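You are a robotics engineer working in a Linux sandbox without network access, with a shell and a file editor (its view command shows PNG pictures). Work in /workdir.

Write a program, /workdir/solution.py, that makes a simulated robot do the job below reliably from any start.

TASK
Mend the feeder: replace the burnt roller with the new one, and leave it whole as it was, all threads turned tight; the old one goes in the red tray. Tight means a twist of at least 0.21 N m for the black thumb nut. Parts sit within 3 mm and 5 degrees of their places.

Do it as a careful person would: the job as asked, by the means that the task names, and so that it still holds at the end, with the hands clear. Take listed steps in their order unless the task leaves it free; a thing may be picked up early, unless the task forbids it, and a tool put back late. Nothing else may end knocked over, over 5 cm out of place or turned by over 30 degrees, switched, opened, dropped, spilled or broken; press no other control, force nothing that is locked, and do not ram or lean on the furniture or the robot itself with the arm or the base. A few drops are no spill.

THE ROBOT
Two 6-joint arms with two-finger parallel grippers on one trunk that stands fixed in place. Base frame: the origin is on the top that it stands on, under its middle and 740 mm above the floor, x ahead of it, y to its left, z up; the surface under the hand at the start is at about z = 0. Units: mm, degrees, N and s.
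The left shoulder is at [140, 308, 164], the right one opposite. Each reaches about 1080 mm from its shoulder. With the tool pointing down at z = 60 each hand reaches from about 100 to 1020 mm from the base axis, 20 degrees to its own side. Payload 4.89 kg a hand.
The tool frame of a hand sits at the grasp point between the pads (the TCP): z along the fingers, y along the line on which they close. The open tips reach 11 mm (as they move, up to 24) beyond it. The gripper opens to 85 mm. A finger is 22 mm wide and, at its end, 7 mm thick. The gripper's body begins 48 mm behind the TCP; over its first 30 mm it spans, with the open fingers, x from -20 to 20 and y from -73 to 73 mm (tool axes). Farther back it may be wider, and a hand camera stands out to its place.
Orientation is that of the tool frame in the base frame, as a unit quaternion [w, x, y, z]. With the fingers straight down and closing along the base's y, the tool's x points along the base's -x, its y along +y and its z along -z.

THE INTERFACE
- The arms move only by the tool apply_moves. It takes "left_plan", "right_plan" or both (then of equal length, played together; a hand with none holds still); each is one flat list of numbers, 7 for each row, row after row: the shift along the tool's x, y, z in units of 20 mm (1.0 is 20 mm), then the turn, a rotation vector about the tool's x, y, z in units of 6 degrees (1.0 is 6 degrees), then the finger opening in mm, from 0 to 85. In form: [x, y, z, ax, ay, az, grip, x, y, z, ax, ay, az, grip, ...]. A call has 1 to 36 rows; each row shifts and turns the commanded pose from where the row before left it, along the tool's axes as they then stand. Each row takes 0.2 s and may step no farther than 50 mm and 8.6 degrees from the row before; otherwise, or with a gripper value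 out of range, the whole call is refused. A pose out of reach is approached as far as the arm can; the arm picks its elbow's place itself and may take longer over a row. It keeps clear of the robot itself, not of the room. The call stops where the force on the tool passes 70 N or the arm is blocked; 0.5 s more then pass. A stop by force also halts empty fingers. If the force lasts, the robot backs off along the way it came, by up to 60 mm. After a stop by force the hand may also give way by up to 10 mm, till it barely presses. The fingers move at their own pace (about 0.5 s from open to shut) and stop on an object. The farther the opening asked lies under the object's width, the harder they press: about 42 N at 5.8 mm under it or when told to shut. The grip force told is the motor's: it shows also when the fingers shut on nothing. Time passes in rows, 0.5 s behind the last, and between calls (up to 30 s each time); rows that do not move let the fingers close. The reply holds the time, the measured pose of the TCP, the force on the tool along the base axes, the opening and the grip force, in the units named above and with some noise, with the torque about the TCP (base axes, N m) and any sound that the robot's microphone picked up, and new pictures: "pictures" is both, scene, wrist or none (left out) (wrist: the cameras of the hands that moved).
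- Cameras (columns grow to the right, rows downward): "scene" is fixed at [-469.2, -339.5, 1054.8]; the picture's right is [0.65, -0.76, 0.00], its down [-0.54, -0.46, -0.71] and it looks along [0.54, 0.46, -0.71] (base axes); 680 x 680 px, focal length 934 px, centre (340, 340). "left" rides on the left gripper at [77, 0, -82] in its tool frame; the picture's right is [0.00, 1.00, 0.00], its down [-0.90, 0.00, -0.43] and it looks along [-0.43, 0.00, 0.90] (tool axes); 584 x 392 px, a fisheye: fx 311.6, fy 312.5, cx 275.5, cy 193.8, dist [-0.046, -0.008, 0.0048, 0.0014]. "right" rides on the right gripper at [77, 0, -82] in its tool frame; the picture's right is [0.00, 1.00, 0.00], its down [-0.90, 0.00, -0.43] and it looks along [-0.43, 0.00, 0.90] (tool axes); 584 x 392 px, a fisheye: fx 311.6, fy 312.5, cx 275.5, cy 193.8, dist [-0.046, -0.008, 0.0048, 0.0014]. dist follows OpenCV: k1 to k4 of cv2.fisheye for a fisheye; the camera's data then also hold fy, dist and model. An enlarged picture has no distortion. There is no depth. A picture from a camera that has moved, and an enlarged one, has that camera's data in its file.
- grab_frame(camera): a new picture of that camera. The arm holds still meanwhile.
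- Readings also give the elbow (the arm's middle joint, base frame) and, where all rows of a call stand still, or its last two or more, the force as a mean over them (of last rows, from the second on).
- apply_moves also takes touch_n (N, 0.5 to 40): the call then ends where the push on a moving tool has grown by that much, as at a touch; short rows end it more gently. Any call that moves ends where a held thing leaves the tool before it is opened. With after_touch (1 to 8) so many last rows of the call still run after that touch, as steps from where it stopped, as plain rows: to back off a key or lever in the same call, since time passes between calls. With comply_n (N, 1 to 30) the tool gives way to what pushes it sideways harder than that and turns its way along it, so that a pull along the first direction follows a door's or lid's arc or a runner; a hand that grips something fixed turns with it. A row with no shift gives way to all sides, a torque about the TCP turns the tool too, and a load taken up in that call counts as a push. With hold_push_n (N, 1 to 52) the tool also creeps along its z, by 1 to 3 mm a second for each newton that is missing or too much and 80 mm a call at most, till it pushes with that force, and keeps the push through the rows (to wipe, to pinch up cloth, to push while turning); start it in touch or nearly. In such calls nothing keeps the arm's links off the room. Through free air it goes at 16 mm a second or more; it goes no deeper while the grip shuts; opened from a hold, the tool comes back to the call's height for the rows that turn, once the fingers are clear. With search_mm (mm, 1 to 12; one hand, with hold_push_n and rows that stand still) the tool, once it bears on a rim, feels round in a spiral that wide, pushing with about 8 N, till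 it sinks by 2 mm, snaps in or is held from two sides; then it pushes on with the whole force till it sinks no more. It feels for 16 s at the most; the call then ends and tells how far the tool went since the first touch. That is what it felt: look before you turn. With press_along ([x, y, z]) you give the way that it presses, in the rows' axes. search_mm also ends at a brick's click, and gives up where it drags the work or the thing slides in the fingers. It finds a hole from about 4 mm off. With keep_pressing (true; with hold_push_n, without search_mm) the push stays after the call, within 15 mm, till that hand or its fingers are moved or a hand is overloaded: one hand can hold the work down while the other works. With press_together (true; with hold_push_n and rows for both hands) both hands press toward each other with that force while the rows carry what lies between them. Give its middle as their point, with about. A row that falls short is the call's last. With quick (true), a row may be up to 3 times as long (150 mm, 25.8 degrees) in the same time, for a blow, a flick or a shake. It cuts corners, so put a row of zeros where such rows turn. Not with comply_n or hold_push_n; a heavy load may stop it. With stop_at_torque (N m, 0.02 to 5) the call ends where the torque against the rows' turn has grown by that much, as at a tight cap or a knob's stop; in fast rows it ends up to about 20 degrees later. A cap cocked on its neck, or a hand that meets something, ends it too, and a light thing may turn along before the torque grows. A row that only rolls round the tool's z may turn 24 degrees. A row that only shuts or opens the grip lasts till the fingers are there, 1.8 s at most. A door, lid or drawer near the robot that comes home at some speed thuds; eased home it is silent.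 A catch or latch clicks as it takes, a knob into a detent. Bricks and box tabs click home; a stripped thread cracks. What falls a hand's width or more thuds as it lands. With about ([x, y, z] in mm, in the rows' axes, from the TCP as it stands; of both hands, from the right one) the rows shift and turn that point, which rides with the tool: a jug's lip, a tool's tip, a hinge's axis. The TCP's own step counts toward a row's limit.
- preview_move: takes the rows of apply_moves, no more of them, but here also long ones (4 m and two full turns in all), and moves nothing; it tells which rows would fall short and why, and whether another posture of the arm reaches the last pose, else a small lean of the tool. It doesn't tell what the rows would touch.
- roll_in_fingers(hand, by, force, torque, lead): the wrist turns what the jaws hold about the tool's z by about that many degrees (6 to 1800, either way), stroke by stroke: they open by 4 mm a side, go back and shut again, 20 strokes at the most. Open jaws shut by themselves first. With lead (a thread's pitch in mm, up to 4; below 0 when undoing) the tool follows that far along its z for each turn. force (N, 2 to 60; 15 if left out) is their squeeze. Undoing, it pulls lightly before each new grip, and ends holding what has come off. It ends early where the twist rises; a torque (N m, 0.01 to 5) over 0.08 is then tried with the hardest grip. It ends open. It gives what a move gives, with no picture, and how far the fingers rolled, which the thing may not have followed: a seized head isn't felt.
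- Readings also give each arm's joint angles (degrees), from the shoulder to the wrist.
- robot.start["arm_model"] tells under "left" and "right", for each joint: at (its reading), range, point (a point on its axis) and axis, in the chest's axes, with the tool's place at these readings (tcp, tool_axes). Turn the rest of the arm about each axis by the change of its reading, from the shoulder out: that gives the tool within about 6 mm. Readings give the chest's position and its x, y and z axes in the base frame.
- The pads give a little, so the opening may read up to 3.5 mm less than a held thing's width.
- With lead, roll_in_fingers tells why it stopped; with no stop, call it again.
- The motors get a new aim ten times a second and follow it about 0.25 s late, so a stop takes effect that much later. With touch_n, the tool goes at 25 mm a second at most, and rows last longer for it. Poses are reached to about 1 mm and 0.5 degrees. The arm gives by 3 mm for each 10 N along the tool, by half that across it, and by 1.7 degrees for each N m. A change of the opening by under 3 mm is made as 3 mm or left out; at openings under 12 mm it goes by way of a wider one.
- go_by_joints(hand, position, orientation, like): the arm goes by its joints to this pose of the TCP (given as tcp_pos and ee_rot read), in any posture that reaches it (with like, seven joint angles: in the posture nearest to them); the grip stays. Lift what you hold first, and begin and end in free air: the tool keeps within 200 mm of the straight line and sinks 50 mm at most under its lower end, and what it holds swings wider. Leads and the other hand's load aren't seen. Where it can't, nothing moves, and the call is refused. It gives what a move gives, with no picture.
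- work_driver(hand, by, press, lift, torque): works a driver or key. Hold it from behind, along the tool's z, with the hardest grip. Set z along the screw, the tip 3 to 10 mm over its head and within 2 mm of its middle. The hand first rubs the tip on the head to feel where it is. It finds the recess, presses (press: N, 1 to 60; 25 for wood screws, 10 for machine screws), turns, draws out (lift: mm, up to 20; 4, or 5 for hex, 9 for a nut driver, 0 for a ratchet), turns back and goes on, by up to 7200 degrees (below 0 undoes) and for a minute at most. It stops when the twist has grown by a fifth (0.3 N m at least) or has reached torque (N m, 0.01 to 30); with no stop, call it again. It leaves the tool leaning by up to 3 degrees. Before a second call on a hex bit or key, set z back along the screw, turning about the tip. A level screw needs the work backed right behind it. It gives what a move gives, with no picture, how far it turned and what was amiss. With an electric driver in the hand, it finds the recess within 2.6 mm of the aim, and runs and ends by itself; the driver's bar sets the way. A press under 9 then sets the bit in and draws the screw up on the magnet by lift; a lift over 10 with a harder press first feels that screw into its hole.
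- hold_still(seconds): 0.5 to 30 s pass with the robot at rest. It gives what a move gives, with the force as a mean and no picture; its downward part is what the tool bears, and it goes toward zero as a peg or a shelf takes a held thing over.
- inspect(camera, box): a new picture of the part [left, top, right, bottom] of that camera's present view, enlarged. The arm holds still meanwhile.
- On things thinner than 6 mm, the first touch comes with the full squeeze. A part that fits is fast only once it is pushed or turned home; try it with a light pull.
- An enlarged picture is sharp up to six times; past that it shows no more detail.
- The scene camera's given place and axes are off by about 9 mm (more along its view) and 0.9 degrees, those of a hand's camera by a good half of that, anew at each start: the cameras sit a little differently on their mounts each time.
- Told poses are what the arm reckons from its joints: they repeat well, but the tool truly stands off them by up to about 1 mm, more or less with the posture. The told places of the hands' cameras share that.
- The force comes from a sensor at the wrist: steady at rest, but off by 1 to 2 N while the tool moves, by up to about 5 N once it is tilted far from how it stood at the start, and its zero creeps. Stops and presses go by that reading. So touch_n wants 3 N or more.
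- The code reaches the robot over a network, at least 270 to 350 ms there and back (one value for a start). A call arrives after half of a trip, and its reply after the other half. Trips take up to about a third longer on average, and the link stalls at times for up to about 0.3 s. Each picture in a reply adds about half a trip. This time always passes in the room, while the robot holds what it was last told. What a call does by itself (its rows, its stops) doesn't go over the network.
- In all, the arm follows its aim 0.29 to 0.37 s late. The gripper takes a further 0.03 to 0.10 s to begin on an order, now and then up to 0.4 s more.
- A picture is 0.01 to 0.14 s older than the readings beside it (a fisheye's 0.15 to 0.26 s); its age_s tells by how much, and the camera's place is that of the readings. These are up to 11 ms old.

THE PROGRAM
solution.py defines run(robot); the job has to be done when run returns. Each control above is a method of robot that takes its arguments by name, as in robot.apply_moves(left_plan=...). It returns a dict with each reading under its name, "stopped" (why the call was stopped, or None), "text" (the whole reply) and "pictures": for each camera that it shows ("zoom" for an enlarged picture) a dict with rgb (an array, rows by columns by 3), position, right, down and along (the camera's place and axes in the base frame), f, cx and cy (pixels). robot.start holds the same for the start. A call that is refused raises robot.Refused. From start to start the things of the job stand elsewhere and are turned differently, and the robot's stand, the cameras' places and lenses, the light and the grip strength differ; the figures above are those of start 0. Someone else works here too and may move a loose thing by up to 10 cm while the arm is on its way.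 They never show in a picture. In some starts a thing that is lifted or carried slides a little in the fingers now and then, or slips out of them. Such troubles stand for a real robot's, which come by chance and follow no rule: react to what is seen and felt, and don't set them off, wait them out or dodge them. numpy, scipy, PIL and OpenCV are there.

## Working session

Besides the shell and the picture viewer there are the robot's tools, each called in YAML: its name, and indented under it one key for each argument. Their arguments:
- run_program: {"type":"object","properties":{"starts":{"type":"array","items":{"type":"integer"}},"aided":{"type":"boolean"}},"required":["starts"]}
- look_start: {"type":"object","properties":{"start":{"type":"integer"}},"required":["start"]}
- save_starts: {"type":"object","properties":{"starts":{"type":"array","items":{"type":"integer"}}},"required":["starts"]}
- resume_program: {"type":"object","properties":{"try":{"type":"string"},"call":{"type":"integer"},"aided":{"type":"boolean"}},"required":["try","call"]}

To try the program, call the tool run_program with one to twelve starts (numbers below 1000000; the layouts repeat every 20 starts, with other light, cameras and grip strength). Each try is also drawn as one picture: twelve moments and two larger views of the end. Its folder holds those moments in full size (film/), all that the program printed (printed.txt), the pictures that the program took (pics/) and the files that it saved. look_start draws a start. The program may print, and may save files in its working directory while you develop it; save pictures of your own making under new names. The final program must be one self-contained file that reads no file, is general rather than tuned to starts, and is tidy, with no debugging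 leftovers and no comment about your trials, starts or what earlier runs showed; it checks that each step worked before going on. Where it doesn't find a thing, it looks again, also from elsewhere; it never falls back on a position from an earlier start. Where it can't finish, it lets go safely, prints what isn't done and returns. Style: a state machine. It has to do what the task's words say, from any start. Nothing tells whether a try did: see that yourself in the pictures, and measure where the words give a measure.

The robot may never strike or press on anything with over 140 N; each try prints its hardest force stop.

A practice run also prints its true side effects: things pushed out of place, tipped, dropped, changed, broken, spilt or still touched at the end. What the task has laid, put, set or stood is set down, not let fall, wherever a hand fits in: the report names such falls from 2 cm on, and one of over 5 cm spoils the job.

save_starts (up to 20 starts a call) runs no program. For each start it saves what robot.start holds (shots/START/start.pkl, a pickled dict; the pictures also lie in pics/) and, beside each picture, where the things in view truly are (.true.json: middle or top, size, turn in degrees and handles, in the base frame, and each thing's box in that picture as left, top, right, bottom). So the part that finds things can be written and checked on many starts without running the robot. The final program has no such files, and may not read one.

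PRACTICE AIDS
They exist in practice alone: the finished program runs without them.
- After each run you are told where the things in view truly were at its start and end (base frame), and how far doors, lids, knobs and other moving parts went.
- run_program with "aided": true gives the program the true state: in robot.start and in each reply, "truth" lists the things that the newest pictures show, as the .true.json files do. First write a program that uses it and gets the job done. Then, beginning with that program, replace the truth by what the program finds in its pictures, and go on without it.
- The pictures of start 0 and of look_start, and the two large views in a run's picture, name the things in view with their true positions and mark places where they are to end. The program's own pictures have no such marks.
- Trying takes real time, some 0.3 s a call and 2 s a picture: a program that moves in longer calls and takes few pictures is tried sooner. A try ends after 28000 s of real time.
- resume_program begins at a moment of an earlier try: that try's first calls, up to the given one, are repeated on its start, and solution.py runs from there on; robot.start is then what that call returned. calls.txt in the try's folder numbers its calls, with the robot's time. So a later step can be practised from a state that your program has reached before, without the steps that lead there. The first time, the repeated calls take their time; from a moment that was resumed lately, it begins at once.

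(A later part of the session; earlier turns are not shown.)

```bash
cd /workdir && cat src/3_vision.py; cat devtail.py; cat dev.py; cat ed.py
```

```text
# -------------------------------------------------------------------- vision

TABLE_TINT = np.array([-0.15, -0.10])    # log(red / green) and log(blue / green) of the table top


def ramp(values, zero, one):
    return np.clip((values - zero) / (one - zero), 0, 1)


class Lens:
    """What has been learnt about one camera: its colour cast and how it sits on its mount."""

    def __init__(self):
        self.gains = None
        self.mount = np.eye(4)

    def balance(self, rgb):
        """Takes the colour cast from the green table top, which fills much of a wide view."""
        log = np.log(cv2.GaussianBlur(rgb, (0, 0), 2).astype(np.float32) + 4)
        tint = log[..., ::2] - log[..., 1:2]
        green = (tint.sum(2) < -0.12) & (tint.max(2) < 0.03) & (log[..., 1] > 3.7)
        if green.mean() > 0.03:
            red, blue = np.exp(TABLE_TINT - np.median(tint[green], 0))
            self.gains = np.float32([red, 1, blue])


class View:
    """A picture together with the place of its camera and of the fingers in it."""

    def __init__(self, picture, lens, tool=None, gap=85.0):
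        self.lens, self.tool, self.gap = lens, tool, gap
        self.raw = picture["rgb"]
        self.height, self.width = self.raw.shape[:2]
        self.focal = np.array([picture["f"], picture.get("fy", picture["f"])], float)
        self.centre = np.array([picture["cx"], picture["cy"]], float) - 0.5
        self.bend = picture.get("dist")
        self.told = shift(*picture["position"])
        axes = np.array([picture[k] for k in ("right", "down", "along")], float).T
        self.told[:3, :3] = Rotation.from_matrix(axes).as_matrix()
        if lens.gains is None:
            lens.balance(self.raw)
        self.cache = {}

    @property
    def pose(self):
        return self.told @ self.lens.mount

    def shrink(self, factor):
        size = round(self.width * factor), round(self.height * factor)
        factor = np.divide(size, (self.width, self.height))
        self.raw, (self.width, self.height) = cv2.resize(self.raw, size, interpolation=cv2.INTER_AREA), size
        self.focal, self.centre = self.focal * factor, (self.centre + 0.5) * factor - 0.5

    def moved(self, tool):
        """The same camera, with no picture of its own, for another pose of the tool."""
        view = copy.copy(self)
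        view.told, view.tool = tool @ inverse(self.tool) @ self.told, tool
        return view

    def flat(self, points):
        """Points as an ideal pinhole camera of focal length 1 sees them."""
        local = apply(inverse(self.pose), points)
        return local[..., :2] / np.maximum(local[..., 2:], 1e-3)

    def pixels(self, points):
        flat = self.flat(points)
        if self.bend is not None:
            radius = np.linalg.norm(flat, axis=-1, keepdims=True) + 1e-9
            flat = flat * self.bent(np.arctan(radius)) / radius
        return flat * self.focal + self.centre

    def bent(self, angle):
        return angle * np.polyval([*self.bend[::-1], 1], angle ** 2)

    def on_level(self, pixels, z):
        """Where the rays through these pixels meet the level z; far off if they never do."""
        flat = (np.asarray(pixels, float) - self.centre) / self.focal
        if self.bend is not None:
            radius = np.linalg.norm(flat, axis=-1, keepdims=True) + 1e-9
            angles = np.linspace(0, 1.4, 300)
            flat = flat * np.tan(np.interp(radius, self.bent(angles), angles)) / radius
        rays = np.concatenate([flat, np.ones_like(flat[..., :1])], -1) @ self.pose[:3, :3].T
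        eye = self.pose[:3, 3]
        return eye + rays * ((z - eye[2]) / np.minimum(rays[..., 2:], -1e-3))

    def within(self, pixels, border=2):
        x, y = pixels[..., 0], pixels[..., 1]
        inside = (x > border) & (y > border) & (x < self.width - 1 - border) & (y < self.height - 1 - border)
        if self.bend is not None:
            inside &= np.linalg.norm((pixels - self.centre) / self.focal, axis=-1) < 0.93
        return inside

    def scale(self, point):
        """Pixels per mm at that point."""
        return self.focal[0] / np.linalg.norm(np.asarray(point) - self.pose[:3, 3])

    def sample(self, image, pixels):
        pixels = np.clip(pixels, -1e4, 1e4).astype(np.float32)
        return cv2.remap(image, pixels[..., 0], pixels[..., 1], cv2.INTER_LINEAR,
                         borderMode=cv2.BORDER_REPLICATE)

    def fingers(self):
        return [] if self.tool is None else [apply(self.tool, s) for s in finger_solids(self.gap)]

    def in_front(self, solids):
        """The parts of these convex solids that lie before the camera."""
        for solid in solids:
            depth = apply(inverse(self.pose), solid)[:, 2] - 10
            front = depth > 0
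            if front.any():
                share = (depth[front, None] / (depth[front, None] - depth[~front]))[..., None]
                cuts = solid[front, None] * (1 - share) + solid[~front] * share
                yield np.vstack([solid[front], cuts.reshape(-1, 3)])

    def cover(self, solids):
        """The pixels that these convex solids would cover."""
        mask = np.zeros((self.height, self.width), np.uint8)
        for solid in self.in_front(solids):
            corners = solid[hull_of(self.flat(solid))[0]]
            rim = np.linspace(corners, np.roll(corners, -1, 0), 16, endpoint=False, axis=1)
            cv2.fillPoly(mask, [np.int32(np.clip(self.pixels(rim.reshape(-1, 3)), -3e4, 3e4) * 8)], 1, shift=3)
        return mask > 0

    def clear(self):
        """The pixels that show the room rather than the fingers or the lens's rim."""
        if "clear" not in self.cache:
            grid = np.stack(np.meshgrid(np.arange(self.width), np.arange(self.height)), -1)
            self.cache["clear"] = self.within(grid, 0) & ~self.cover(self.fingers())
        return self.cache["clear"]

    def rgb(self):
        if "rgb" not in self.cache:
            gains = 1 if self.lens.gains is None else self.lens.gains
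            self.cache["rgb"] = cv2.GaussianBlur(self.raw.astype(np.float32) * gains, (0, 0), 1.0)
        return self.cache["rgb"]

    def colour(self, name):
        """From 0 to 1 for each pixel: how well it fits the named colour."""
        if name not in self.cache:
            hue, purity, light = cv2.split(cv2.cvtColor(self.rgb(), cv2.COLOR_RGB2HSV))
            purity = purity * light / (light + 6)

            def near(middle, half, least):
                off = np.abs(wrap(hue - middle))
                return ramp(off, half * 1.2 + 1, half * 0.8 - 1) * ramp(purity, least * 0.7, least * 1.3)

            green = near(135, 50, 0.07) * ramp(purity, 0.5, 0.4)
            usual = np.median(light[green > 0.5]) if (green > 0.5).mean() > 0.01 else np.percentile(light, 70)
            makers = {
                "green": lambda: green,
                "orange": lambda: near(20, 11, 0.30) * ramp(light / usual, 0.35, 0.55),
                "tan": lambda: near(31, 13, 0.25),
                "brown": lambda: near(20, 25, 0.16) * ramp(light / usual, 1.0, 0.8),
                "brass": lambda: near(46, 17, 0.42),
                "blue": lambda: near(210, 22, 0.35),
                "red": lambda: near(358, 12, 0.28),
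                "black": lambda: ramp(light / usual, 0.72, 0.45) * ramp(purity * light / usual, 0.2, 0.12)
                * (1 - green * ramp(light / usual, 0.2, 0.35)),
                "grey": lambda: (1 - green) * ramp(purity, 0.36, 0.24) * ramp(light / usual, 0.3, 0.5),
                "white": lambda: (1 - green) * ramp(purity, 0.25, 0.17) * ramp(light / usual, 0.8, 1.0),
            }
            self.cache[name] = np.float32(makers[name]())
        return self.cache[name]


def hull_of(flat):
    """The corners of the convex hull, in order, and the outward normals of its sides."""
    order = cv2.convexHull(np.float32(flat), returnPoints=False)[:, 0]
    sides = np.roll(flat[order], -1, 0) - flat[order]
    normals = np.c_[sides[:, 1], -sides[:, 0]] / (np.linalg.norm(sides, axis=1, keepdims=True) + 1e-12)
    if normals[0] @ (flat[order].mean(0) - flat[order[0]]) > 0:
        normals = -normals
    return order, normals


def outline(view, kind, pose, blockers):
    """Points on a thing's visible rims, their outward normals in the picture, and which lie on holes."""
    solids, count = kind.at(pose), len(kind.solids)
    rims = solids + [apply(pose, hole) for hole in kind.holes]
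    shapes = [view.flat(solid) for solid in [*rims, *view.in_front(blockers)]]
    hulls = [hull_of(flat) for flat in shapes]
    step = 4 / view.focal[0]
    points, sides, owners = [], [], []
    for index, rim in enumerate(rims):
        order, normals = hulls[index]
        ring = np.append(order, order[0])
        along = np.append(0, np.cumsum(np.linalg.norm(np.diff(shapes[index][ring], axis=0), axis=1)))
        marks = np.arange(min(step, along[-1]) / 2, along[-1], max(step, along[-1] / 400))
        side = np.searchsorted(along, marks) - 1
        share = ((marks - along[side]) / (along[side + 1] - along[side]))[:, None]
        points.append(rim[ring[side]] * (1 - share) + rim[ring[side + 1]] * share)
        sides.append(rim[ring[side + 1]] - rim[ring[side]])
        owners.append(np.c_[np.full(len(side), index), normals[side]])
    points, sides, owners = np.vstack(points), np.vstack(sides), np.vstack(owners)
    flat, pixels, on_hole = view.flat(points), view.pixels(points), owners[:, 0] >= count
    keep = view.within(pixels, 5)
    for index, (order, normals) in enumerate(hulls):
        outside = (flat @ normals.T - (shapes[index][order] * normals).sum(1)).max(1)
        if index < count:
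            keep &= (owners[:, 0] == index) | on_hole | (outside > 0.02 * step)
        elif index >= len(rims):
            keep &= outside > 1.2 * step
    tangent = view.pixels(points + 0.1 * sides / np.linalg.norm(sides, axis=1, keepdims=True)) - pixels
    normals = np.c_[tangent[:, 1], -tangent[:, 0]] / (np.linalg.norm(tangent, axis=1, keepdims=True) + 1e-12)
    normals *= np.sign((normals * owners[:, 1:]).sum(1, keepdims=True))
    return points[keep], normals[keep], on_hole[keep]


def find_edges(view, colour, drab, pixels, normals, reach):
    """How far along each normal the colour ends, in pixels, and how clearly (0 to 1)."""
    offsets = np.arange(-math.ceil(reach) - 4, math.ceil(reach) + 5.0)
    probes = pixels[:, None] + offsets[:, None] * normals[:, None]
    member, rgb = view.sample(view.colour(colour), probes), view.sample(view.rgb(), probes)
    ends = np.maximum(member[:, :-8], member[:, 1:-7]) - np.minimum(member[:, 8:], member[:, 7:-1])
    ends = np.clip(ends, drab[:, None], 1)
    slope = np.linalg.norm(rgb[:, 2:] - rgb[:, :-2], axis=2)
    score = ends * np.sqrt(slope[:, 3:-3]) * np.exp(-0.5 * (offsets[4:-4] / reach) ** 2)
    row, best = np.arange(len(pixels)), score.argmax(1)
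    peak = best + 3
    for _ in range(2):
        peak = peak + np.stack([slope[row, peak + k] for k in (-1, 0, 1)]).argmax(0) - 1
    before, top, after = (slope[row, peak + k] for k in (-1, 0, 1))
    fine = np.clip(0.5 * (before - after) / np.minimum(before - 2 * top + after, -1e-6), -0.5, 0.5)
    return offsets[peak + 1] + fine, ramp(ends[row, best], 0.1, 0.45) * ramp(top, 2.5, 7)


def fit(kind, pose, views, doubt, reaches, blockers=(), mount_doubt=(0,) * 6):
    """Lays a thing's outline on the pictures; returns its pose and the share of the rim that agrees.

    doubt tells how far the pose may be off in its own six axes, and reaches how far from the
    outline each round looks for edges. With mount_doubt, the camera's seat is corrected as well.
    """
    lens = views[0].lens
    sigma = np.array([*doubt, *mount_doubt], float)
    free = np.flatnonzero(sigma)
    first_mount, state, support = lens.mount, np.zeros(12), 0.0

    def misses(trial):
        lens.mount = nudged(first_mount, trial[6:])
        placed = nudged(pose, trial[:6])
        return np.concatenate([((view.pixels(apply(placed, points)) - found) * normals).sum(1) / scale
                               for view, points, normals, found, scale, _ in rims])

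    for reach in reaches:
        placed, rims = nudged(pose, state[:6]), []
        for view in views:
            points, normals, on_hole = outline(view, kind, placed, view.fingers() + list(blockers))
            if len(points) > 8:
                pixels, scale = view.pixels(points), view.scale(placed[:3, 3])
                off, clarity = find_edges(view, kind.colour, np.where(on_hole, 1, kind.drab),
                                          pixels, normals, max(2, reach * scale))
                rims.append((view, apply(inverse(placed), points), normals,
                             pixels + off[:, None] * normals, scale, clarity))
        if not rims:
            return placed, 0.0
        clarity = np.concatenate([rim[5] for rim in rims])
        grain = np.concatenate([np.full(len(rim[5]), max(reach * 0.35, 0.7 / rim[4])) for rim in rims])
        miss = misses(state)
        slopes = np.stack([(misses(state + 0.01 * np.eye(12)[k]) - miss) / 0.01 for k in free], 1)
        step = np.zeros(len(free))
        for _ in range(6):
            weight = 0.2 * clarity / grain ** 2 / (1 + ((miss + slopes @ step) / grain) ** 2 / 2) ** 2
            step = -np.linalg.solve(slopes.T @ (slopes * weight[:, None]) + np.diag(sigma[free] ** -2),
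                                    slopes.T @ (weight * miss) + state[free] / sigma[free] ** 2)
        state[free] += step
        support = float(np.mean((np.abs(misses(state)) < 2 * grain) & (clarity > 0.3)))
    return nudged(pose, state[:6]), support


def fit_standing(kind, pose, view, blockers, doubt=10.0):
    """Fits a thing that rests at a known height, so that only its place and its turn are open."""
    reaches = [reach for reach in (12, 9, 6, 4, 2.5) if reach <= doubt] + [1.5, 1, 0.7]
    sigma = (doubt, doubt, 0, 0, 0, 10 if kind.period else 0)
    seeds = (0, -15, 15) if kind is NUT else (0,)
    return max((fit(kind, pose @ turn(z=seed), [view], sigma, reaches, blockers) for seed in seeds),
               key=lambda result: result[1])


def find(kind, view, blockers, level=0.0):
    """Every place where a thing of this kind seems to stand in a wide view, as (score, pose)."""
    seen = view.clear() & ~view.cover(blockers)
    mask = cv2.morphologyEx(np.uint8((view.colour(kind.colour) > 0.5) & seen), cv2.MORPH_CLOSE, np.ones((3, 3)))
    for contour in cv2.findContours(mask, cv2.RETR_EXTERNAL, cv2.CHAIN_APPROX_NONE)[0]:
        if cv2.contourArea(contour) < 20:
            continue
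        blob = cv2.drawContours(np.zeros_like(mask), [contour], 0, 1, cv2.FILLED) > 0
        ground = view.on_level(contour[:, 0], level + 0.6 * kind.height)
        (x, y), (length, width), angle = cv2.minAreaRect(np.float32(ground[:, :2]))
        pose = shift(x, y, level) @ turn(z=angle if length >= width else angle + 90)
        if math.hypot(x, y) < 1100 and 0.3 < blob.sum() / (view.cover(kind.at(pose)).sum() + 1) < 1.8:
            pose, support = fit_standing(kind, pose, view, blockers, 12)
            shape = view.cover(kind.at(pose))
            around = (cv2.dilate(np.uint8(shape), np.ones((15, 15))) > 0) & ~shape & seen
            on_table = 1 if level else ramp(view.colour("green")[around].sum() / (around.sum() + 1), 0.15, 0.5)
            yield support * on_table * (shape & blob).sum() / (shape | blob).sum(), pose


def find_leaflet(views, feeder):
    """Tries the leaflet's face at every place behind the feeder; None if it fits nowhere."""
    def face(across, up):
        return np.array([(x, -96.5 + 0.457 * s, max(0.0, 0.889 * s)) for x in across for s in up])

    inner = np.vstack([face(range(-195, 196, 65), (12, 100, 200)), face((-195, 195), (50, 150))])
    outer = np.vstack([face(range(-195, 196, 65), (-30,)), face((-228, 228), (12, 50, 100, 150))])
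    places = apply(feeder, [(u, v, 0) for u in range(-400, 401, 12) for v in range(150, 560, 12)])
    best = (0.4 * len(inner), None)
    for yaw in heading(feeder) + np.arange(-60, 61, 4):
        score = np.zeros(len(places))
        for view in views:
            sheet = np.float32(view.clear()) * (view.colour("white") - view.colour("green"))
            sheet = cv2.copyMakeBorder(sheet[1:-1, 1:-1], 1, 1, 1, 1, cv2.BORDER_CONSTANT)
            for sign, points in ((1, inner), (-1, outer)):
                pixels = view.pixels(places[:, None] + apply(turn(z=yaw), points))
                score += sign * view.sample(sheet, pixels).sum(1)
        if score.max() > best[0]:
            best = (score.max(), shift(*places[score.argmax()]) @ turn(z=yaw))
    return best[1]


class Table:
    """A map of where bare table top has been seen."""

    CELL = 10.0
    CORNER = np.array([-500.0, -1200.0])

    def __init__(self):
        x, y = np.meshgrid(np.arange(170), np.arange(240), indexing="ij")
        self.cells = np.dstack([x * self.CELL + self.CORNER[0], y * self.CELL + self.CORNER[1], 0 * x])
        self.bare = np.zeros(x.shape, bool)

    def read(self, view, blockers=()):
        """Which cells the view shows, and which of them are green."""
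        pixels = view.pixels(self.cells)
        shown = view.sample(np.float32(view.clear() & ~view.cover(blockers)), pixels) > 0.99
        shown &= view.within(pixels) & (np.linalg.norm(view.flat(self.cells), axis=-1) < 1.8)
        return shown, shown & (view.sample(cv2.GaussianBlur(view.colour("green"), (0, 0), 1.5), pixels) > 0.5)

    def add(self, view):
        self.bare |= self.read(view)[1]

    def room_at(self, points):
        """How far the bare top reaches round each point."""
        tidy = cv2.medianBlur(np.uint8(self.bare), 3)
        room = cv2.distanceTransform(np.pad(tidy[1:-1, 1:-1], 1), cv2.DIST_L2, 5) * self.CELL
        index = np.int32(np.round((np.asarray(points)[..., :2] - self.CORNER) / self.CELL))
        return room[np.clip(index[..., 0], 0, room.shape[0] - 1), np.clip(index[..., 1], 0, room.shape[1] - 1)]


# ---- development wrapper
import pickle as _pk, time as _tm, sys as _sys, traceback as _tb
_LOG = []; _T0 = _tm.time()
def _log(*a):
    with open('log.txt', 'a') as f: f.write(' '.join(str(x) for x in a) + '\n')
_print = print
_SAID = []
def print(*a):
    _log('>>>', *a); _SAID.append(' '.join(map(str, a)))
class _Proxy:
    def __init__(s, r): s._r = r; s.start = r.start; s.Refused = r.Refused; s.n = 0; s.t = 0
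    def __getattr__(s, name):
        def call(**k):
            who = [f.f_code.co_name for f in _frames() if 'self' in f.f_locals and isinstance(f.f_locals['self'], Job) and f.f_code.co_name not in ('run',) and not f.f_code.co_name.startswith('<')]
            s.n += 1
            if s.n > 1000 or _tm.time() - _T0 > 3300: raise SystemError('WATCHDOG')
            r = getattr(s._r, name)(**k)
            extra = ' / '.join(l[:160] for l in r.get('text', '').split('\n') if l and not l.startswith(('left_', 'right_', 'time', 'chest', 'right joints allow', 'left joints allow', 'truth')))
            extra = extra.replace('the force on the tool changed by as much as was asked', 'touch').split('; the commanded pose now lies')[0]
            if name == 'apply_moves':
                h = 'left' if 'left_plan' in k else 'right'; s.t = r['time']
                w, x, y, z = r[h + '_ee_rot']; R = np.eye(4); R[:3, :3] = Rotation.from_quat([x, y, z, w]).as_matrix()
                _log(f"{s.n} t{r['time']:.0f} {'<'.join(who[:2])} {h[0]}{len(k[h + '_plan']) // 7}", r[h + '_tcp_pos'], f"y{heading(R):.1f} l{180 - lean_of(R):.1f} F", r.get(h + '_mean force') or r[h + '_force'], 'T', r[h + '_torque'], 'g', r[h + '_finger_gap'], r[h + '_finger_force'], {a: b for a, b in k.items() if 'plan' not in a} or '', extra)
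            elif name == 'preview_move':
                if 'every row' not in extra: _log(s.n, 'PREVIEW', '<'.join(who[:2]), extra[:130])
            elif name not in ('inspect', 'grab_frame'): _log(s.n, name, k, extra)
            if r.get('truth'):
                s.truth = r['truth']
            return r
        return call
def _frames():
    f = _sys._getframe()
    while f: yield f; f = f.f_back
_N = [0]
def _dump(tag, kind, pose0, pose, support, view, blockers):
    _N[0] += 1; name = f'f{_N[0]:03d}_{tag}_{kind.name.split()[-1]}'
    st = step_between(pose0, pose)
    tr = getattr(_JOB[0].hand.robot, 'truth', None) or []
    tr = tr['things'] if isinstance(tr, dict) else tr
    tr = [(t.get('centre'), t.get('yaw'), t.get('tilt')) for t in tr if kind.name.split()[-1] in t['name'] and 'centre' in t and np.hypot(*(np.array(t['centre'][:2]) - pose[:2, 3])) < 130]
    _log('   FIT', name, f'sup {support:.2f} step', np.round(st, 2).tolist(), 'at', np.round(pose[:3, 3], 1).tolist(), round(heading(pose), 1), tr or '')
    im = view.raw.copy(); P = outline(view, kind, pose, view.fingers() + list(blockers))[0]
    for p in (view.pixels(P) if len(P) else []): cv2.circle(im, (int(p[0] * 8), int(p[1] * 8)), 4, (0, 255, 255), -1, cv2.LINE_AA, 3)
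    cv2.imwrite(name + '.jpg', im[..., ::-1])
    d = {k: v for k, v in view.__dict__.items() if k not in ('cache', 'lens', 'raw')}
    _pk.dump(dict(view=d, png=cv2.imencode('.png', view.raw)[1], lens=view.lens.__dict__, kind=kind.name, pose0=pose0, pose=pose, blockers=list(blockers)), open(name + '.pkl', 'wb'))
_fit_standing, _fit = fit_standing, fit
def fit_standing(kind, pose, view, blockers, doubt=10.0):
    r = _fit_standing(kind, pose, view, blockers, doubt); who = _sys._getframe(1).f_code.co_name
    if who != 'find': _dump(_sys._getframe(2).f_code.co_name.strip('<>'), kind, pose, *r, view, blockers)
    return r
def fit(kind, pose, views, doubt, reaches, blockers=(), mount_doubt=(0,) * 6):
    r = _fit(kind, pose, views, doubt, reaches, blockers, mount_doubt); who = _sys._getframe(1).f_code.co_name
    if who in dir(Job): _dump(who, kind, pose, *r, views[-1], blockers)
    return r
_JOB = []
def run(robot):
    job = Job(_Proxy(robot)); _JOB.append(job); t0 = _tm.time()
    try: job.run()
    except Exception: _log(_tb.format_exc()); _print(_tb.format_exc()[-700:])
    _print(f'{_tm.time() - t0:.0f}s real, cpu {_tm.process_time():.0f};', ' | '.join(dict.fromkeys(s[:80] for s in _SAID if not s.endswith(('on the table.', 'on the feeder.', 'in the red tray.')) or not s.startswith('The')))[:600])
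import pickle,json,numpy as np,cv2,glob,re
from t_top import proj
def truth(s):
    T={}
    for c in ['scene','left','right']:
        for t in json.load(open(f'/workdir/shots/{s%20}/pics/000_{c}.true.json'))['things']: T[t['name']]=t
    return T
def load(run,name): return pickle.load(open(f'/workdir/runs/{run}/{name}.pkl','rb'))
def feeder(s):
    g=truth(s)['orange guard']; c=np.array(g['centre'][:2]); y=g['yaw']
    if y==-45:
        u=np.array([1,-1])/2**.5; v=np.array([1,1])/2**.5; c=u*round(c@u,-1)+v*round(c@v,-1)
    return c,y
def Rz(a):
    a=np.radians(a); return np.array([[np.cos(a),-np.sin(a),0],[np.sin(a),np.cos(a),0],[0,0,1]])
STARTS=[0,1,2,4,5,7,9,11,14,16,17,18]
def grid(tiles,cols,out='/workdir/v/a.png'):
    h=max(t.shape[0] for t in tiles); w=max(t.shape[1] for t in tiles)
    im=np.zeros((h*((len(tiles)+cols-1)//cols),w*cols,3),np.uint8)
    for i,t in enumerate(tiles):
        if t.ndim==2: t=np.repeat(t[...,None],3,2)
        im[i//cols*h:i//cols*h+t.shape[0],i%cols*w:i%cols*w+t.shape[1]]=t
    cv2.imwrite(out,im[...,::-1])
import types
def module(files=None):
    src=''.join(open(f).read() for f in (files or sorted(glob.glob('/workdir/src/*.py'))))
    m=types.ModuleType('fd'); import sys; sys.modules['fd']=m; exec(compile(src,'fd','exec'),m.__dict__); return m
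def mkview(m,d,lens,h):
    st=d['state']; q=st[h+'_ee_rot']; T=m.shift(*st[h+'_tcp_pos']); T[:3,:3]=m.Rotation.from_quat([*q[1:],q[0]]).as_matrix()
    return m.View(d['pic'],lens,T,st[h+'_finger_gap'])
def draw(m,v,solids,blockers=(),size=None,fingers=True):
    im=v.raw.copy()
    P,N=m.outline(v,solids,v.fingers()+list(blockers))
    for p in v.pixels(P): cv2.circle(im,(int(p[0]*8),int(p[1]*8)),4,(0,255,255),-1,cv2.LINE_AA,3)
    if fingers and v.tool is not None:
        c,_=cv2.findContours(np.uint8(v.cover(v.fingers())),cv2.RETR_LIST,cv2.CHAIN_APPROX_NONE); cv2.drawContours(im,c,-1,(255,0,255),1)
    if size: im=cv2.resize(im,None,fx=size/im.shape[1],fy=size/im.shape[1],interpolation=cv2.INTER_AREA)
    return im
def draw(m,v,kind,pose,blockers=(),size=None,fingers=True,im=None):
    im=v.raw.copy() if im is None else im
    P,N,H=m.outline(v,kind,pose,v.fingers()+list(blockers))
    for p in (v.pixels(P) if len(P) else []): cv2.circle(im,(int(p[0]*8),int(p[1]*8)),4,(0,255,255),-1,cv2.LINE_AA,3)
    if fingers and v.tool is not None:
        c,_=cv2.findContours(np.uint8(v.cover(v.fingers())),cv2.RETR_LIST,cv2.CHAIN_APPROX_NONE); cv2.drawContours(im,c,-1,(255,0,255),1)
    if size: im=cv2.resize(im,None,fx=size/im.shape[1],fy=size/im.shape[1],interpolation=cv2.INTER_AREA)
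    return im
def dump(m,f,most=None):
    d=pickle.load(open(f,'rb')); v=m.View.__new__(m.View); v.__dict__.update(d['view']); v.cache={}; v.raw=cv2.imdecode(d['png'],1)
    v.lens=m.Lens(); v.lens.__dict__.update(d['lens'])
    if most:
        k=most/v.scale(d['pose'][:3,3])
        if k<1:
            n=int(v.width*k); k=n/v.width; v.raw=cv2.resize(v.raw,(n,n),interpolation=cv2.INTER_AREA); v.width=v.height=n; v.focal=v.focal*k; v.centre=(v.centre+.5)*k-.5
    K=[k for k in m.__dict__.values() if isinstance(k,m.Kind) and k.name==d['kind']][0]
    return v,K,d['pose0'],d['pose'],d['blockers']
def sub(f, a, b, n=1):
    s=open(f).read(); assert s.count(a)>=1, (f,a[:60])
    if n==1: assert s.count(a)==1,(f,a[:60],s.count(a))
    open(f,'w').write(s.replace(a,b))
def between(f,a,b,new):
    s=open(f).read(); i=s.index(a); j=s.index(b,i); open(f,'w').write(s[:i]+new+s[j:])
G='src/1_shapes.py'; P='src/2_parts.py'; V='src/3_vision.py'; R='src/4_room.py'; H='src/5_hand.py'; J='src/6_job.py'
```

```bash
cd /workdir && cat src/4_room.py; head -60 runs/015_start104/log.txt | cut -c1-260; ls runs/015_start104 | head -40
```

```text
# ----------------------------------------------------------------- clearance
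# The moving hand is a set of balls (x, y, z, radius); what it must not meet are Obstacles.

Obstacle = namedtuple("Obstacle", "back half round")
Posture = namedtuple("Posture", "swing roll span housing upper_arm forearm wrist")

ROLL_LIMIT = 168.0
UPPER_ARM, FOREARM = 425.0, 392.2
TIGHTEST_FOLD = 153.0    # the wrist comes no nearer to the shoulder than this


def crate(pose, xs, ys, zs, is_round=False):
    low, high = np.array([xs, ys, zs], float).T
    return Obstacle(inverse(pose @ shift(*(low + high) / 2)), (high - low) / 2, is_round)


def rod(a, b, radius):
    along = np.subtract(b, a, dtype=float)
    pose = shift(*a) @ turn(z=math.degrees(math.atan2(along[1], along[0])))
    pose = pose @ turn(y=math.degrees(math.atan2(math.hypot(*along[:2]), along[2])))
    return crate(pose, (-radius, radius), (-radius, radius), (0, np.linalg.norm(along)), True)


TRUNK = [rod((0, 0, 0), (0, 0, 78), 56), crate(np.eye(4), (-100, 76), (-32, 32), (70, 100)),
         rod((0, 0, 100), (-100, 0, 620), 22), rod((-100, 0, 620), (-100, 0, 1100), 28)]


def obstacles_of(thing):
    kind, pose = thing.kind, thing.pose
    if kind is TRAY:
        return ([crate(pose, xs, (-50, 50), (0, 35)) for xs in ((-65, -60), (60, 65))]
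                + [crate(pose, (-65, 65), ys, (0, 35)) for ys in ((-50, -45), (45, 50))])
    if kind is LEAFLET:
        return [crate(pose @ shift(y=-105) @ turn(x=-27), (-225, 225), (0, 200), (-10, 310))]
    solids = kind.solids if kind is FEEDER else [np.vstack(kind.solids)]
    return [crate(pose, *zip(solid.min(0), solid.max(0)), is_round=kind.period < 180) for solid in solids]


def distances(balls, obstacles):
    """For each ball, the distance from its surface to the nearest obstacle."""
    back, half, is_round = (np.array(column) for column in zip(*obstacles))
    local = np.abs(balls[:, :3] @ back[:, :3, :3].transpose(0, 2, 1) + back[:, None, :3, 3])
    local[is_round, :, :2] = np.linalg.norm(local[is_round, :, :2], axis=2, keepdims=True) * [1, 0]
    over = local - half[:, None]
    return (np.linalg.norm(np.maximum(over, 0), axis=2) + np.minimum(over.max(2), 0)).min(0) - balls[:, 3]


def carried(pose, balls):
    return np.c_[apply(pose, balls[:, :3]), balls[:, 3]]


def beads(a, b, radius, count):
    return np.c_[np.linspace(a, b, count), np.full(count, radius)]


def hand_balls(gap):
    """The gripper with its camera, in the tool's frame; all but the finger tips with some margin."""
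    tip = tip_reach(gap)
    balls = [(82, 0, -94, 26), (55, 0, -112, 18), (-50, 0, -102, 30), (0, 0, -105, 45),
             (0, 0, -140, 46), (0, 0, -175, 48), (0, 0, -210, 48)]
    for side in (-1, 1):
        balls += [(x, side * (gap / 2 + 4), tip - z, 4.5) for x in (-7, 7) for z in (4.5, 14, 26)]
        balls += [(0, side * (gap / 2 + 8), tip - z, 8) for z in (13, 26)]
        balls += [(0, side * (gap / 2 + 16), tip - 50, 19), (0, side * 18, -70, 24),
                  (0, side * 50, -66, 24), (0, side * 48, -90, 24)]
    return np.array(balls, float)


def load_balls(kind):
    radius = kind.width / 2
    end = kind.length / 2 - radius
    return np.vstack([beads((-end, 0, z), (end, 0, z), radius + 2, 9 if kind.long else 1)
                      for z in (0.35 * kind.height, 0.65 * kind.height)])


def base_of(side):
    return shift(60, 420 * side)


def swing_to(side, wrist):
    """The heading of the arm on this side (1 left, -1 right) when its wrist is at that point."""
    x, y = wrist[:2] - base_of(side)[:2, 3]
    return math.atan2(y, x) + side * math.asin(min(1.0, 133.5 / math.hypot(x, y)))


def upright_tool(side, place, roll):
    """The tool pointing down at a place, with the arm's last joint at this angle."""
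    return shift(*place[:3, 3]) @ turn(z=math.degrees(swing_to(side, place[:3, 3])) + 180 - roll) @ DOWN


def posture(side, tool):
    """How the arm stands for a pose of its tool; None if it cannot reach it."""
    shoulder, axis = apply(base_of(side), (0, 0, 164)), tool[:3, 2]
    wrist = tool[:3, 3] - 242 * axis
    if math.hypot(*(wrist - shoulder)[:2]) < 150:
        return None
    swing = swing_to(side, wrist)
    ahead = np.array([math.cos(swing), math.sin(swing), 0])
    inward = side * np.array([ahead[1], -ahead[0], 0])
    back = side * np.cross(axis, inward)
    back /= np.linalg.norm(back)
    knuckle = wrist + 99.7 * back
    out, up = (knuckle - shoulder) @ ahead, (knuckle - shoulder)[2]
    span = math.hypot(out, up)
    roll = math.degrees(math.atan2(np.cross(back, tool[:3, 0]) @ axis, back @ tool[:3, 0]))
    if not 122 < span < UPPER_ARM + FOREARM - 15 or abs(swing) > 2.9 or abs(roll) > ROLL_LIMIT + 4:
        return None
    rise = math.atan2(up, out) + math.acos((UPPER_ARM ** 2 + span ** 2 - FOREARM ** 2) / (2 * UPPER_ARM * span))
    elbow = shoulder + UPPER_ARM * (math.cos(rise) * ahead + [0, 0, math.sin(rise)])
    return Posture(math.degrees(swing), roll, span, (shoulder - 60 * inward, shoulder + 205 * inward),
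                   (shoulder + 138 * inward, elbow + 138 * inward),
                   (elbow + 7 * inward, knuckle - 126.5 * inward), (knuckle, wrist))


def own_obstacles(side, stance):
    """The parts of an arm that its own hand could meet."""
    foot = base_of(side)[:3, 3]
    return [rod(foot, foot + (0, 0, 110), 76), rod(*stance.housing, 72), rod(*stance.upper_arm, 68)]


def arm_balls(stance):
    return np.vstack([beads(*stance.upper_arm, 62, 6)[1:], beads(*stance.forearm, 55, 6),
                      beads(stance.forearm[1], stance.wrist[0], 55, 3), beads(*stance.wrist, 55, 2)])


def sweep(side, start, goal, bulge):
    """Poses that swing round the arm's base, rather than cut across it, and unwind the wrist."""
    def polar(pose):
        stance, local = posture(side, pose), inverse(base_of(side)) @ pose
        azimuth = stance.swing + wrap(math.degrees(math.atan2(local[1, 3], local[0, 3])) - stance.swing)
        local = turn(z=-azimuth) @ local
        lean = np.cross((0, 0, -1), local[:3, 2])
        lean *= (180 - lean_of(local)) / (np.linalg.norm(lean) + 1e-9)
        yaw = heading(turn(*-lean) @ local)
        return np.array([azimuth, local[0, 3], local[2, 3], *lean[:2],
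                         180 - stance.roll + wrap(yaw - 180 + stance.roll)])

    def poses(count):
        for share in np.arange(1, count + 1) / count:
            azimuth, radius, z, lean_x, lean_y, yaw = first + share * (last - first)
            radius += bulge * math.sin(share * math.pi)
            yield base_of(side) @ turn(z=azimuth) @ shift(radius, 0, z) @ turn(lean_x, lean_y) @ turn(z=yaw) @ DOWN

    first, last = polar(start), polar(goal)
    fine = [start, *poses(24)]
    widest = np.max([differences(a, b) for a, b in zip(fine, fine[1:])], axis=0)
    return list(poses(max(1, math.ceil(24 * max(widest / (30, 7.8))))))
1 t2 survey l2 [387.4, -26.7, 409.8] y-180.0 l0.2 F [0.6, -0.6, -1.2] T [0.09, 0.08, -0.04] g 85.2 0.0  
2 t3 survey r3 [432.9, -650.0, 410.2] y180.0 l0.0 F [-0.1, 0.8, -0.2] T [-0.12, -0.01, -0.02] g 85.2 0.0  
4 t7 survey l11 [259.3, 199.5, 410.3] y-179.9 l24.7 F [1.2, -0.5, -1.0] T [0.07, 0.21, -0.07] g 85.2 0.1  
7 t14 survey r23 [260.5, -200.5, 409.8] y180.0 l25.0 F [-1.1, 1.3, -0.4] T [-0.14, -0.12, 0.06] g 85.2 0.1  
10 t21 rest<survey l13 [349.9, 445.5, 559.2] y-147.5 l0.3 F [0.5, -0.7, -0.5] T [0.09, 0.08, 0.0] g 85.2 0.0  
12 t27 calibrate r23 [267.8, -165.6, 320.1] y-18.2 l0.3 F [-0.1, 0.4, 0.7] T [-0.06, -0.03, 0.02] g 85.2 0.1  
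16 t32 calibrate r14 [268.4, -165.5, 179.8] y-108.2 l0.2 F [-0.5, 0.4, 0.3] T [-0.06, -0.08, 0.02] g 85.2 0.0  
20 t38 calibrate r14 [268.0, -166.0, 320.2] y161.8 l0.3 F [-0.1, 0.3, -0.2] T [-0.05, -0.02, 0.0] g 85.2 0.1  
24 t43 calibrate r14 [268.3, -165.7, 180.1] y71.8 l0.0 F [0.0, 0.8, 0.5] T [-0.12, -0.01, 0.01] g 85.2 0.0  
   FIT f001_calibrate_guard sup 0.68 step [9.71, 2.08, 0.0, 0.0, 0.0, 0.13] at [270.0, -175.5, 88.0] -90.1 [([270.0, -150.0, 100.0], -90.0, 0)]
   FIT f002_calibrate_guard sup 0.66 step [-0.06, 0.03, 0.0, 0.0, 0.0, -0.0] at [270.1, -175.4, 88.0] -90.1 [([270.0, -150.0, 100.0], -90.0, 0)]
28 t49 go_above_nut<unscrew r5 [269.8, -82.9, 208.6] y61.0 l0.1 F [-0.3, -0.1, 0.0] T [0.01, -0.04, -0.02] g 85.2 0.0  
   FIT f003_confirm_nut sup 0.09 step [-0.07, -2.27, 0.0, 0.0, 0.0, 0.02] at [267.9, -83.4, 91.0] -90.0 [([270.0, -58.0, 100.0], -90.0, 0)]
>>> Setback in UNSCREW: the thumb nut is not on its stud.
30 t51 recover r1 [269.8, -83.1, 208.5] y61.0 l0.1 F [-0.12, -0.07, 0.2] T [0.01, -0.04, -0.02] g 85.2 0.0 {'touch_n': 30} 
32 t54 go_above_nut<unscrew r3 [269.8, -83.1, 208.5] y61.0 l0.1 F [-0.3, 0.0, 0.2] T [-0.01, -0.05, -0.02] g 85.2 0.1  
   FIT f004_confirm_nut sup 0.09 step [-0.89, -2.33, 0.0, 0.0, 0.0, 1.34] at [267.8, -82.5, 91.0] -88.7 [([270.0, -58.0, 100.0], -90.0, 0)]
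>>> Setback in UNSCREW: the thumb nut is not on its stud.
34 t56 recover r1 [269.8, -83.1, 208.6] y61.0 l0.1 F [-0.12, -0.07, 0.16] T [0.03, -0.02, -0.02] g 85.2 0.0 {'touch_n': 30} 
36 t58 go_above_nut<unscrew r3 [269.8, -83.1, 208.5] y61.0 l0.1 F [-0.1, -0.2, 0.0] T [0.02, -0.02, -0.02] g 85.2 0.1  
   FIT f005_confirm_nut sup 0.09 step [-1.56, -1.72, 0.0, 0.0, 0.0, -15.22] at [268.4, -81.9, 91.0] -105.3 [([270.0, -58.0, 100.0], -90.0, 0)]
>>> Setback in UNSCREW: the thumb nut is not on its stud.
38 t60 recover r1 [269.8, -83.1, 208.5] y61.0 l0.1 F [-0.09, -0.07, 0.12] T [-0.01, 0.02, -0.01] g 85.2 0.1 {'touch_n': 30} 
40 t63 go_above_nut<unscrew r3 [270.3, -83.6, 207.6] y61.0 l0.1 F [0.0, 0.2, 0.5] T [-0.03, 0.0, -0.01] g 85.2 0.1  
   FIT f006_confirm_nut sup 0.11 step [2.13, -1.8, 0.0, 0.0, 0.0, 13.45] at [268.4, -85.5, 91.0] -76.6 [([270.0, -58.0, 100.0], -90.0, 0)]
>>> Setback in UNSCREW: the thumb nut is not on its stud.
42 t65 recover r1 [270.3, -83.6, 207.7] y61.0 l0.1 F [-0.15, 0.27, 0.27] T [-0.03, -0.02, -0.01] g 85.2 0.1 {'touch_n': 30} 
44 t67 go_above_nut<unscrew r3 [270.3, -83.6, 207.7] y61.0 l0.1 F [0.0, 0.4, 0.2] T [-0.06, 0.0, -0.01] g 85.2 0.1  
   FIT f007_confirm_nut sup 0.09 step [1.53, -1.78, 0.0, 0.0, 0.0, 12.46] at [268.4, -85.0, 91.0] -77.6 [([270.0, -58.0, 100.0], -90.0, 0)]
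>>> Setback in UNSCREW: the thumb nut is not on its stud.
46 t69 recover r1 [270.3, -83.6, 207.7] y61.0 l0.1 F [-0.12, 0.26, 0.29] T [0.0, -0.04, -0.01] g 85.2 0.1 {'touch_n': 30} 
48 t72 go_above_nut<unscrew r3 [270.3, -83.6, 207.7] y61.0 l0.1 F [0.0, 0.2, 0.5] T [-0.03, 0.0, -0.01] g 85.2 0.1  
   FIT f008_confirm_nut sup 0.10 step [1.98, -1.82, 0.0, 0.0, 0.0, 12.93] at [268.3, -85.4, 91.0] -77.1 [([270.0, -58.0, 100.0], -90.0, 0)]
>>> Setback in UNSCREW: the thumb nut is not on its stud.
50 t74 recover r1 [270.2, -83.6, 207.7] y61.0 l0.1 F [-0.12, 0.28, 0.32] T [-0.03, -0.02, 0.0] g 85.2 0.1 {'touch_n': 30} 
52 t76 go_above_nut<unscrew r3 [270.3, -83.6, 207.7] y61.0 l0.1 F [0.1, 0.2, 0.1] T [-0.03, 0.02, -0.01] g 85.2 0.1  
   FIT f009_confirm_nut sup 0.11 step [2.01, -1.51, 0.0, 0.0, 0.0, 16.72] at [268.6, -85.4, 91.0] -73.3 [([270.0, -58.0, 100.0], -90.0, 0)]
>>> Setback in UNSCREW: the thumb nut is not on its stud.
54 t78 recover r1 [270.3, -83.6, 207.7] y61.0 l0.1 F [-0.11, 0.27, 0.34] T [-0.04, -0.04, 0.0] g 85.2 0.0 {'touch_n': 30} 
56 t80 go_above_nut<unscrew r3 [270.3, -83.6, 207.7] y61.0 l0.1 F [0.0, 0.1, 0.3] T [-0.02, 0.0, -0.01] g 85.2 0.0  
   FIT f010_confirm_nut sup 0.10 step [2.01, -1.82, 0.0, 0.0, 0.0, 13.13] at [268.3, -85.4, 91.0] -76.9 [([270.0, -58.0, 100.0], -90.0, 0)]
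>>> Setback in UNSCREW: the thumb nut is not on its stud.
58 t82 recover r1 [270.3, -83.6, 207.7] y61.0 l0.1 F [-0.1, 0.25, 0.34] T [-0.02, 0.0, 0.0] g 85.2 0.0 {'touch_n': 30} 
60 t85 go_above_nut<unscrew r3 [270.5, -83.7, 208.3] y60.7 l0.2 F [0.1, 0.1, 0.0] T [-0.03, 0.0, -0.01] g 85.2 0.1  
   FIT f011_confirm_nut sup 0.08 step [1.35, -1.91, 0.0, 0.0, 0.0, 13.51] at [268.3, -84.8, 91.0] -76.6 [([270.0, -58.0, 100.0], -90.0, 0)]
>>> Setback in UNSCREW: the thumb nut is not on its stud.
62 t87 recover r1 [270.4, -83.7, 208.2] y60.7 l0.2 F [-0.11, 0.23, -0.03] T [-0.03, -0.01, 0.0] g 85.2 0.0 {'touch_n': 30} 
64 t89 go_above_nut<unscrew r3 [270.4, -83.7, 208.2] y60.7 l0.2 F [-0.1, 0.3, 0.2] T [-0.05, -0.03, 0.0] g 85.2 0.1  
   FIT f012_confirm_nut sup 0.10 step [1.36, -1.79, 0.0, 0.0, 0.0, 12.73] at [268.4, -84.8, 91.0] -77.3 [([270.0, -58.0, 100.0], -90.0, 0)]
>>> Setback in UNSCREW: the thumb nut is not on its stud.
66 t91 recover r1 [270.4, -83.7, 208.2] y60.7 l0.2 F [-0.1, 0.22, 0.02] T [-0.03, -0.01, 0.0] g 85.2 0.1 {'touch_n': 30} 
68 t93 go_above_nut<unscrew r3 [270.4, -83.7, 208.2] y60.7 l0.2 F [0.0, 0.2, 0.1] T [-0.03, -0.02, -0.01] g 85.2 0.0  
   FIT f013_confirm_nut sup 0.09 step [1.57, -1.91, 0.0, 0.0, 0.0, 12.34] at [268.2, -85.0, 91.0] -77.7 [([270.0, -58.0, 100.0], -90.0, 0)]
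>>> Setback in UNSCREW: the thumb nut is not on its stud.
70 t95 recover r1 [270.4, -83.7, 208.2] y60.7 l0.2 F [-0.11, 0.2, 0.04] T [-0.05, -0.04, -0.01] g 85.2 0.2 {'touch_n': 30} 
72 t98 go_above_nut<unscrew r3 [270.4, -83.7, 208.2] y60.7 l0.2 F [0.1, 0.1, -0.1] T [-0.03, -0.01, 0.0] g 85.2 0.1  
   FIT f014_confirm_nut sup 0.09 step [1.26, -1.79, 0.0, 0.0, 0.0, 12.79] at [268.4, -84.7, 91.0] -77.3 [([270.0, -58.0, 100.0], -90.0, 0)]
>>> Setback in UNSCREW: the thumb nut is not on its stud.
74 t100 recover r1 [270.4, -83.7, 208.2] y60.7 l0.2 F [-0.07, 0.24, 0.04] T [-0.02, -0.04, 0.0] g 85.2 0.0 {'touch_n': 30} 
76 t102 go_above_nut<unscrew r3 [270.4, -83.7, 208.2] y60.7 l0.2 F [-0.3, 0.3, -0.1] T [-0.05, -0.05, -0.01] g 85.2 0.1  
calls.txt
f001_calibrate_guard.jpg
f001_calibrate_guard.pkl
f002_calibrate_guard.jpg
f002_calibrate_guard.pkl
f003_confirm_nut.jpg
f003_confirm_nut.pkl
f004_confirm_nut.jpg
f004_confirm_nut.pkl
f005_confirm_nut.jpg
f005_confirm_nut.pkl
f006_confirm_nut.jpg
f006_confirm_nut.pkl
f007_confirm_nut.jpg
f007_confirm_nut.pkl
f008_confirm_nut.jpg
f008_confirm_nut.pkl
f009_confirm_nut.jpg
f009_confirm_nut.pkl
f010_confirm_nut.jpg
f010_confirm_nut.pkl
f011_confirm_nut.jpg
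f011_confirm_nut.pkl
f012_confirm_nut.jpg
f012_confirm_nut.pkl
f013_confirm_nut.jpg
f013_confirm_nut.pkl
f014_confirm_nut.jpg
f014_confirm_nut.pkl
f015_confirm_nut.jpg
f015_confirm_nut.pkl
film
film.png
log.txt
pics
printed.txt
solution.py
```

```bash
cd /workdir && ls runs/015_start104/pics | head -30; cat mont.py; python3 mont.py 3 520 runs/015_start104/f002_calibrate_guard.jpg runs/015_start104/f003_confirm_nut.jpg $(ls runs/015_start104/pics/*.png | head -10)
```

```text
000_left.json
000_left.png
000_right.json
000_right.png
000_scene.json
000_scene.png
006_left.json
006_left.png
010_right.json
010_right.png
017_right.json
017_right.png
018_zoom.json
018_zoom.png
022_right.json
022_right.png
023_zoom.json
023_zoom.png
027_right.json
027_right.png
028_zoom.json
028_zoom.png
032_right.json
032_right.png
033_zoom.json
033_zoom.png
037_zoom.json
037_zoom.png
041_zoom.json
041_zoom.png
import sys,glob
from PIL import Image, ImageDraw
def mont(fs,cols=3,w=480,out='/workdir/v/a.png'):
    ims=[Image.open(f).convert('RGB') for f in fs]
    ims=[i.resize((w,int(i.height*w/i.width)),Image.LANCZOS) for i in ims]
    rows=[ims[i:i+cols] for i in range(0,len(ims),cols)]
    H=[max(i.height for i in r) for r in rows]
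    im=Image.new('RGB',(w*cols,sum(H))); d=ImageDraw.Draw(im); k=0
    for j,r in enumerate(rows):
        for i,a in enumerate(r):
            im.paste(a,(i*w,sum(H[:j]))); d.text((i*w+3,sum(H[:j])+3),fs[k].split('/')[-1],fill=(255,255,0)); k+=1
    im.save(out)
if __name__=='__main__':
    cols=int(sys.argv[1]); w=int(sys.argv[2]); mont(sys.argv[3:],cols,w)
```

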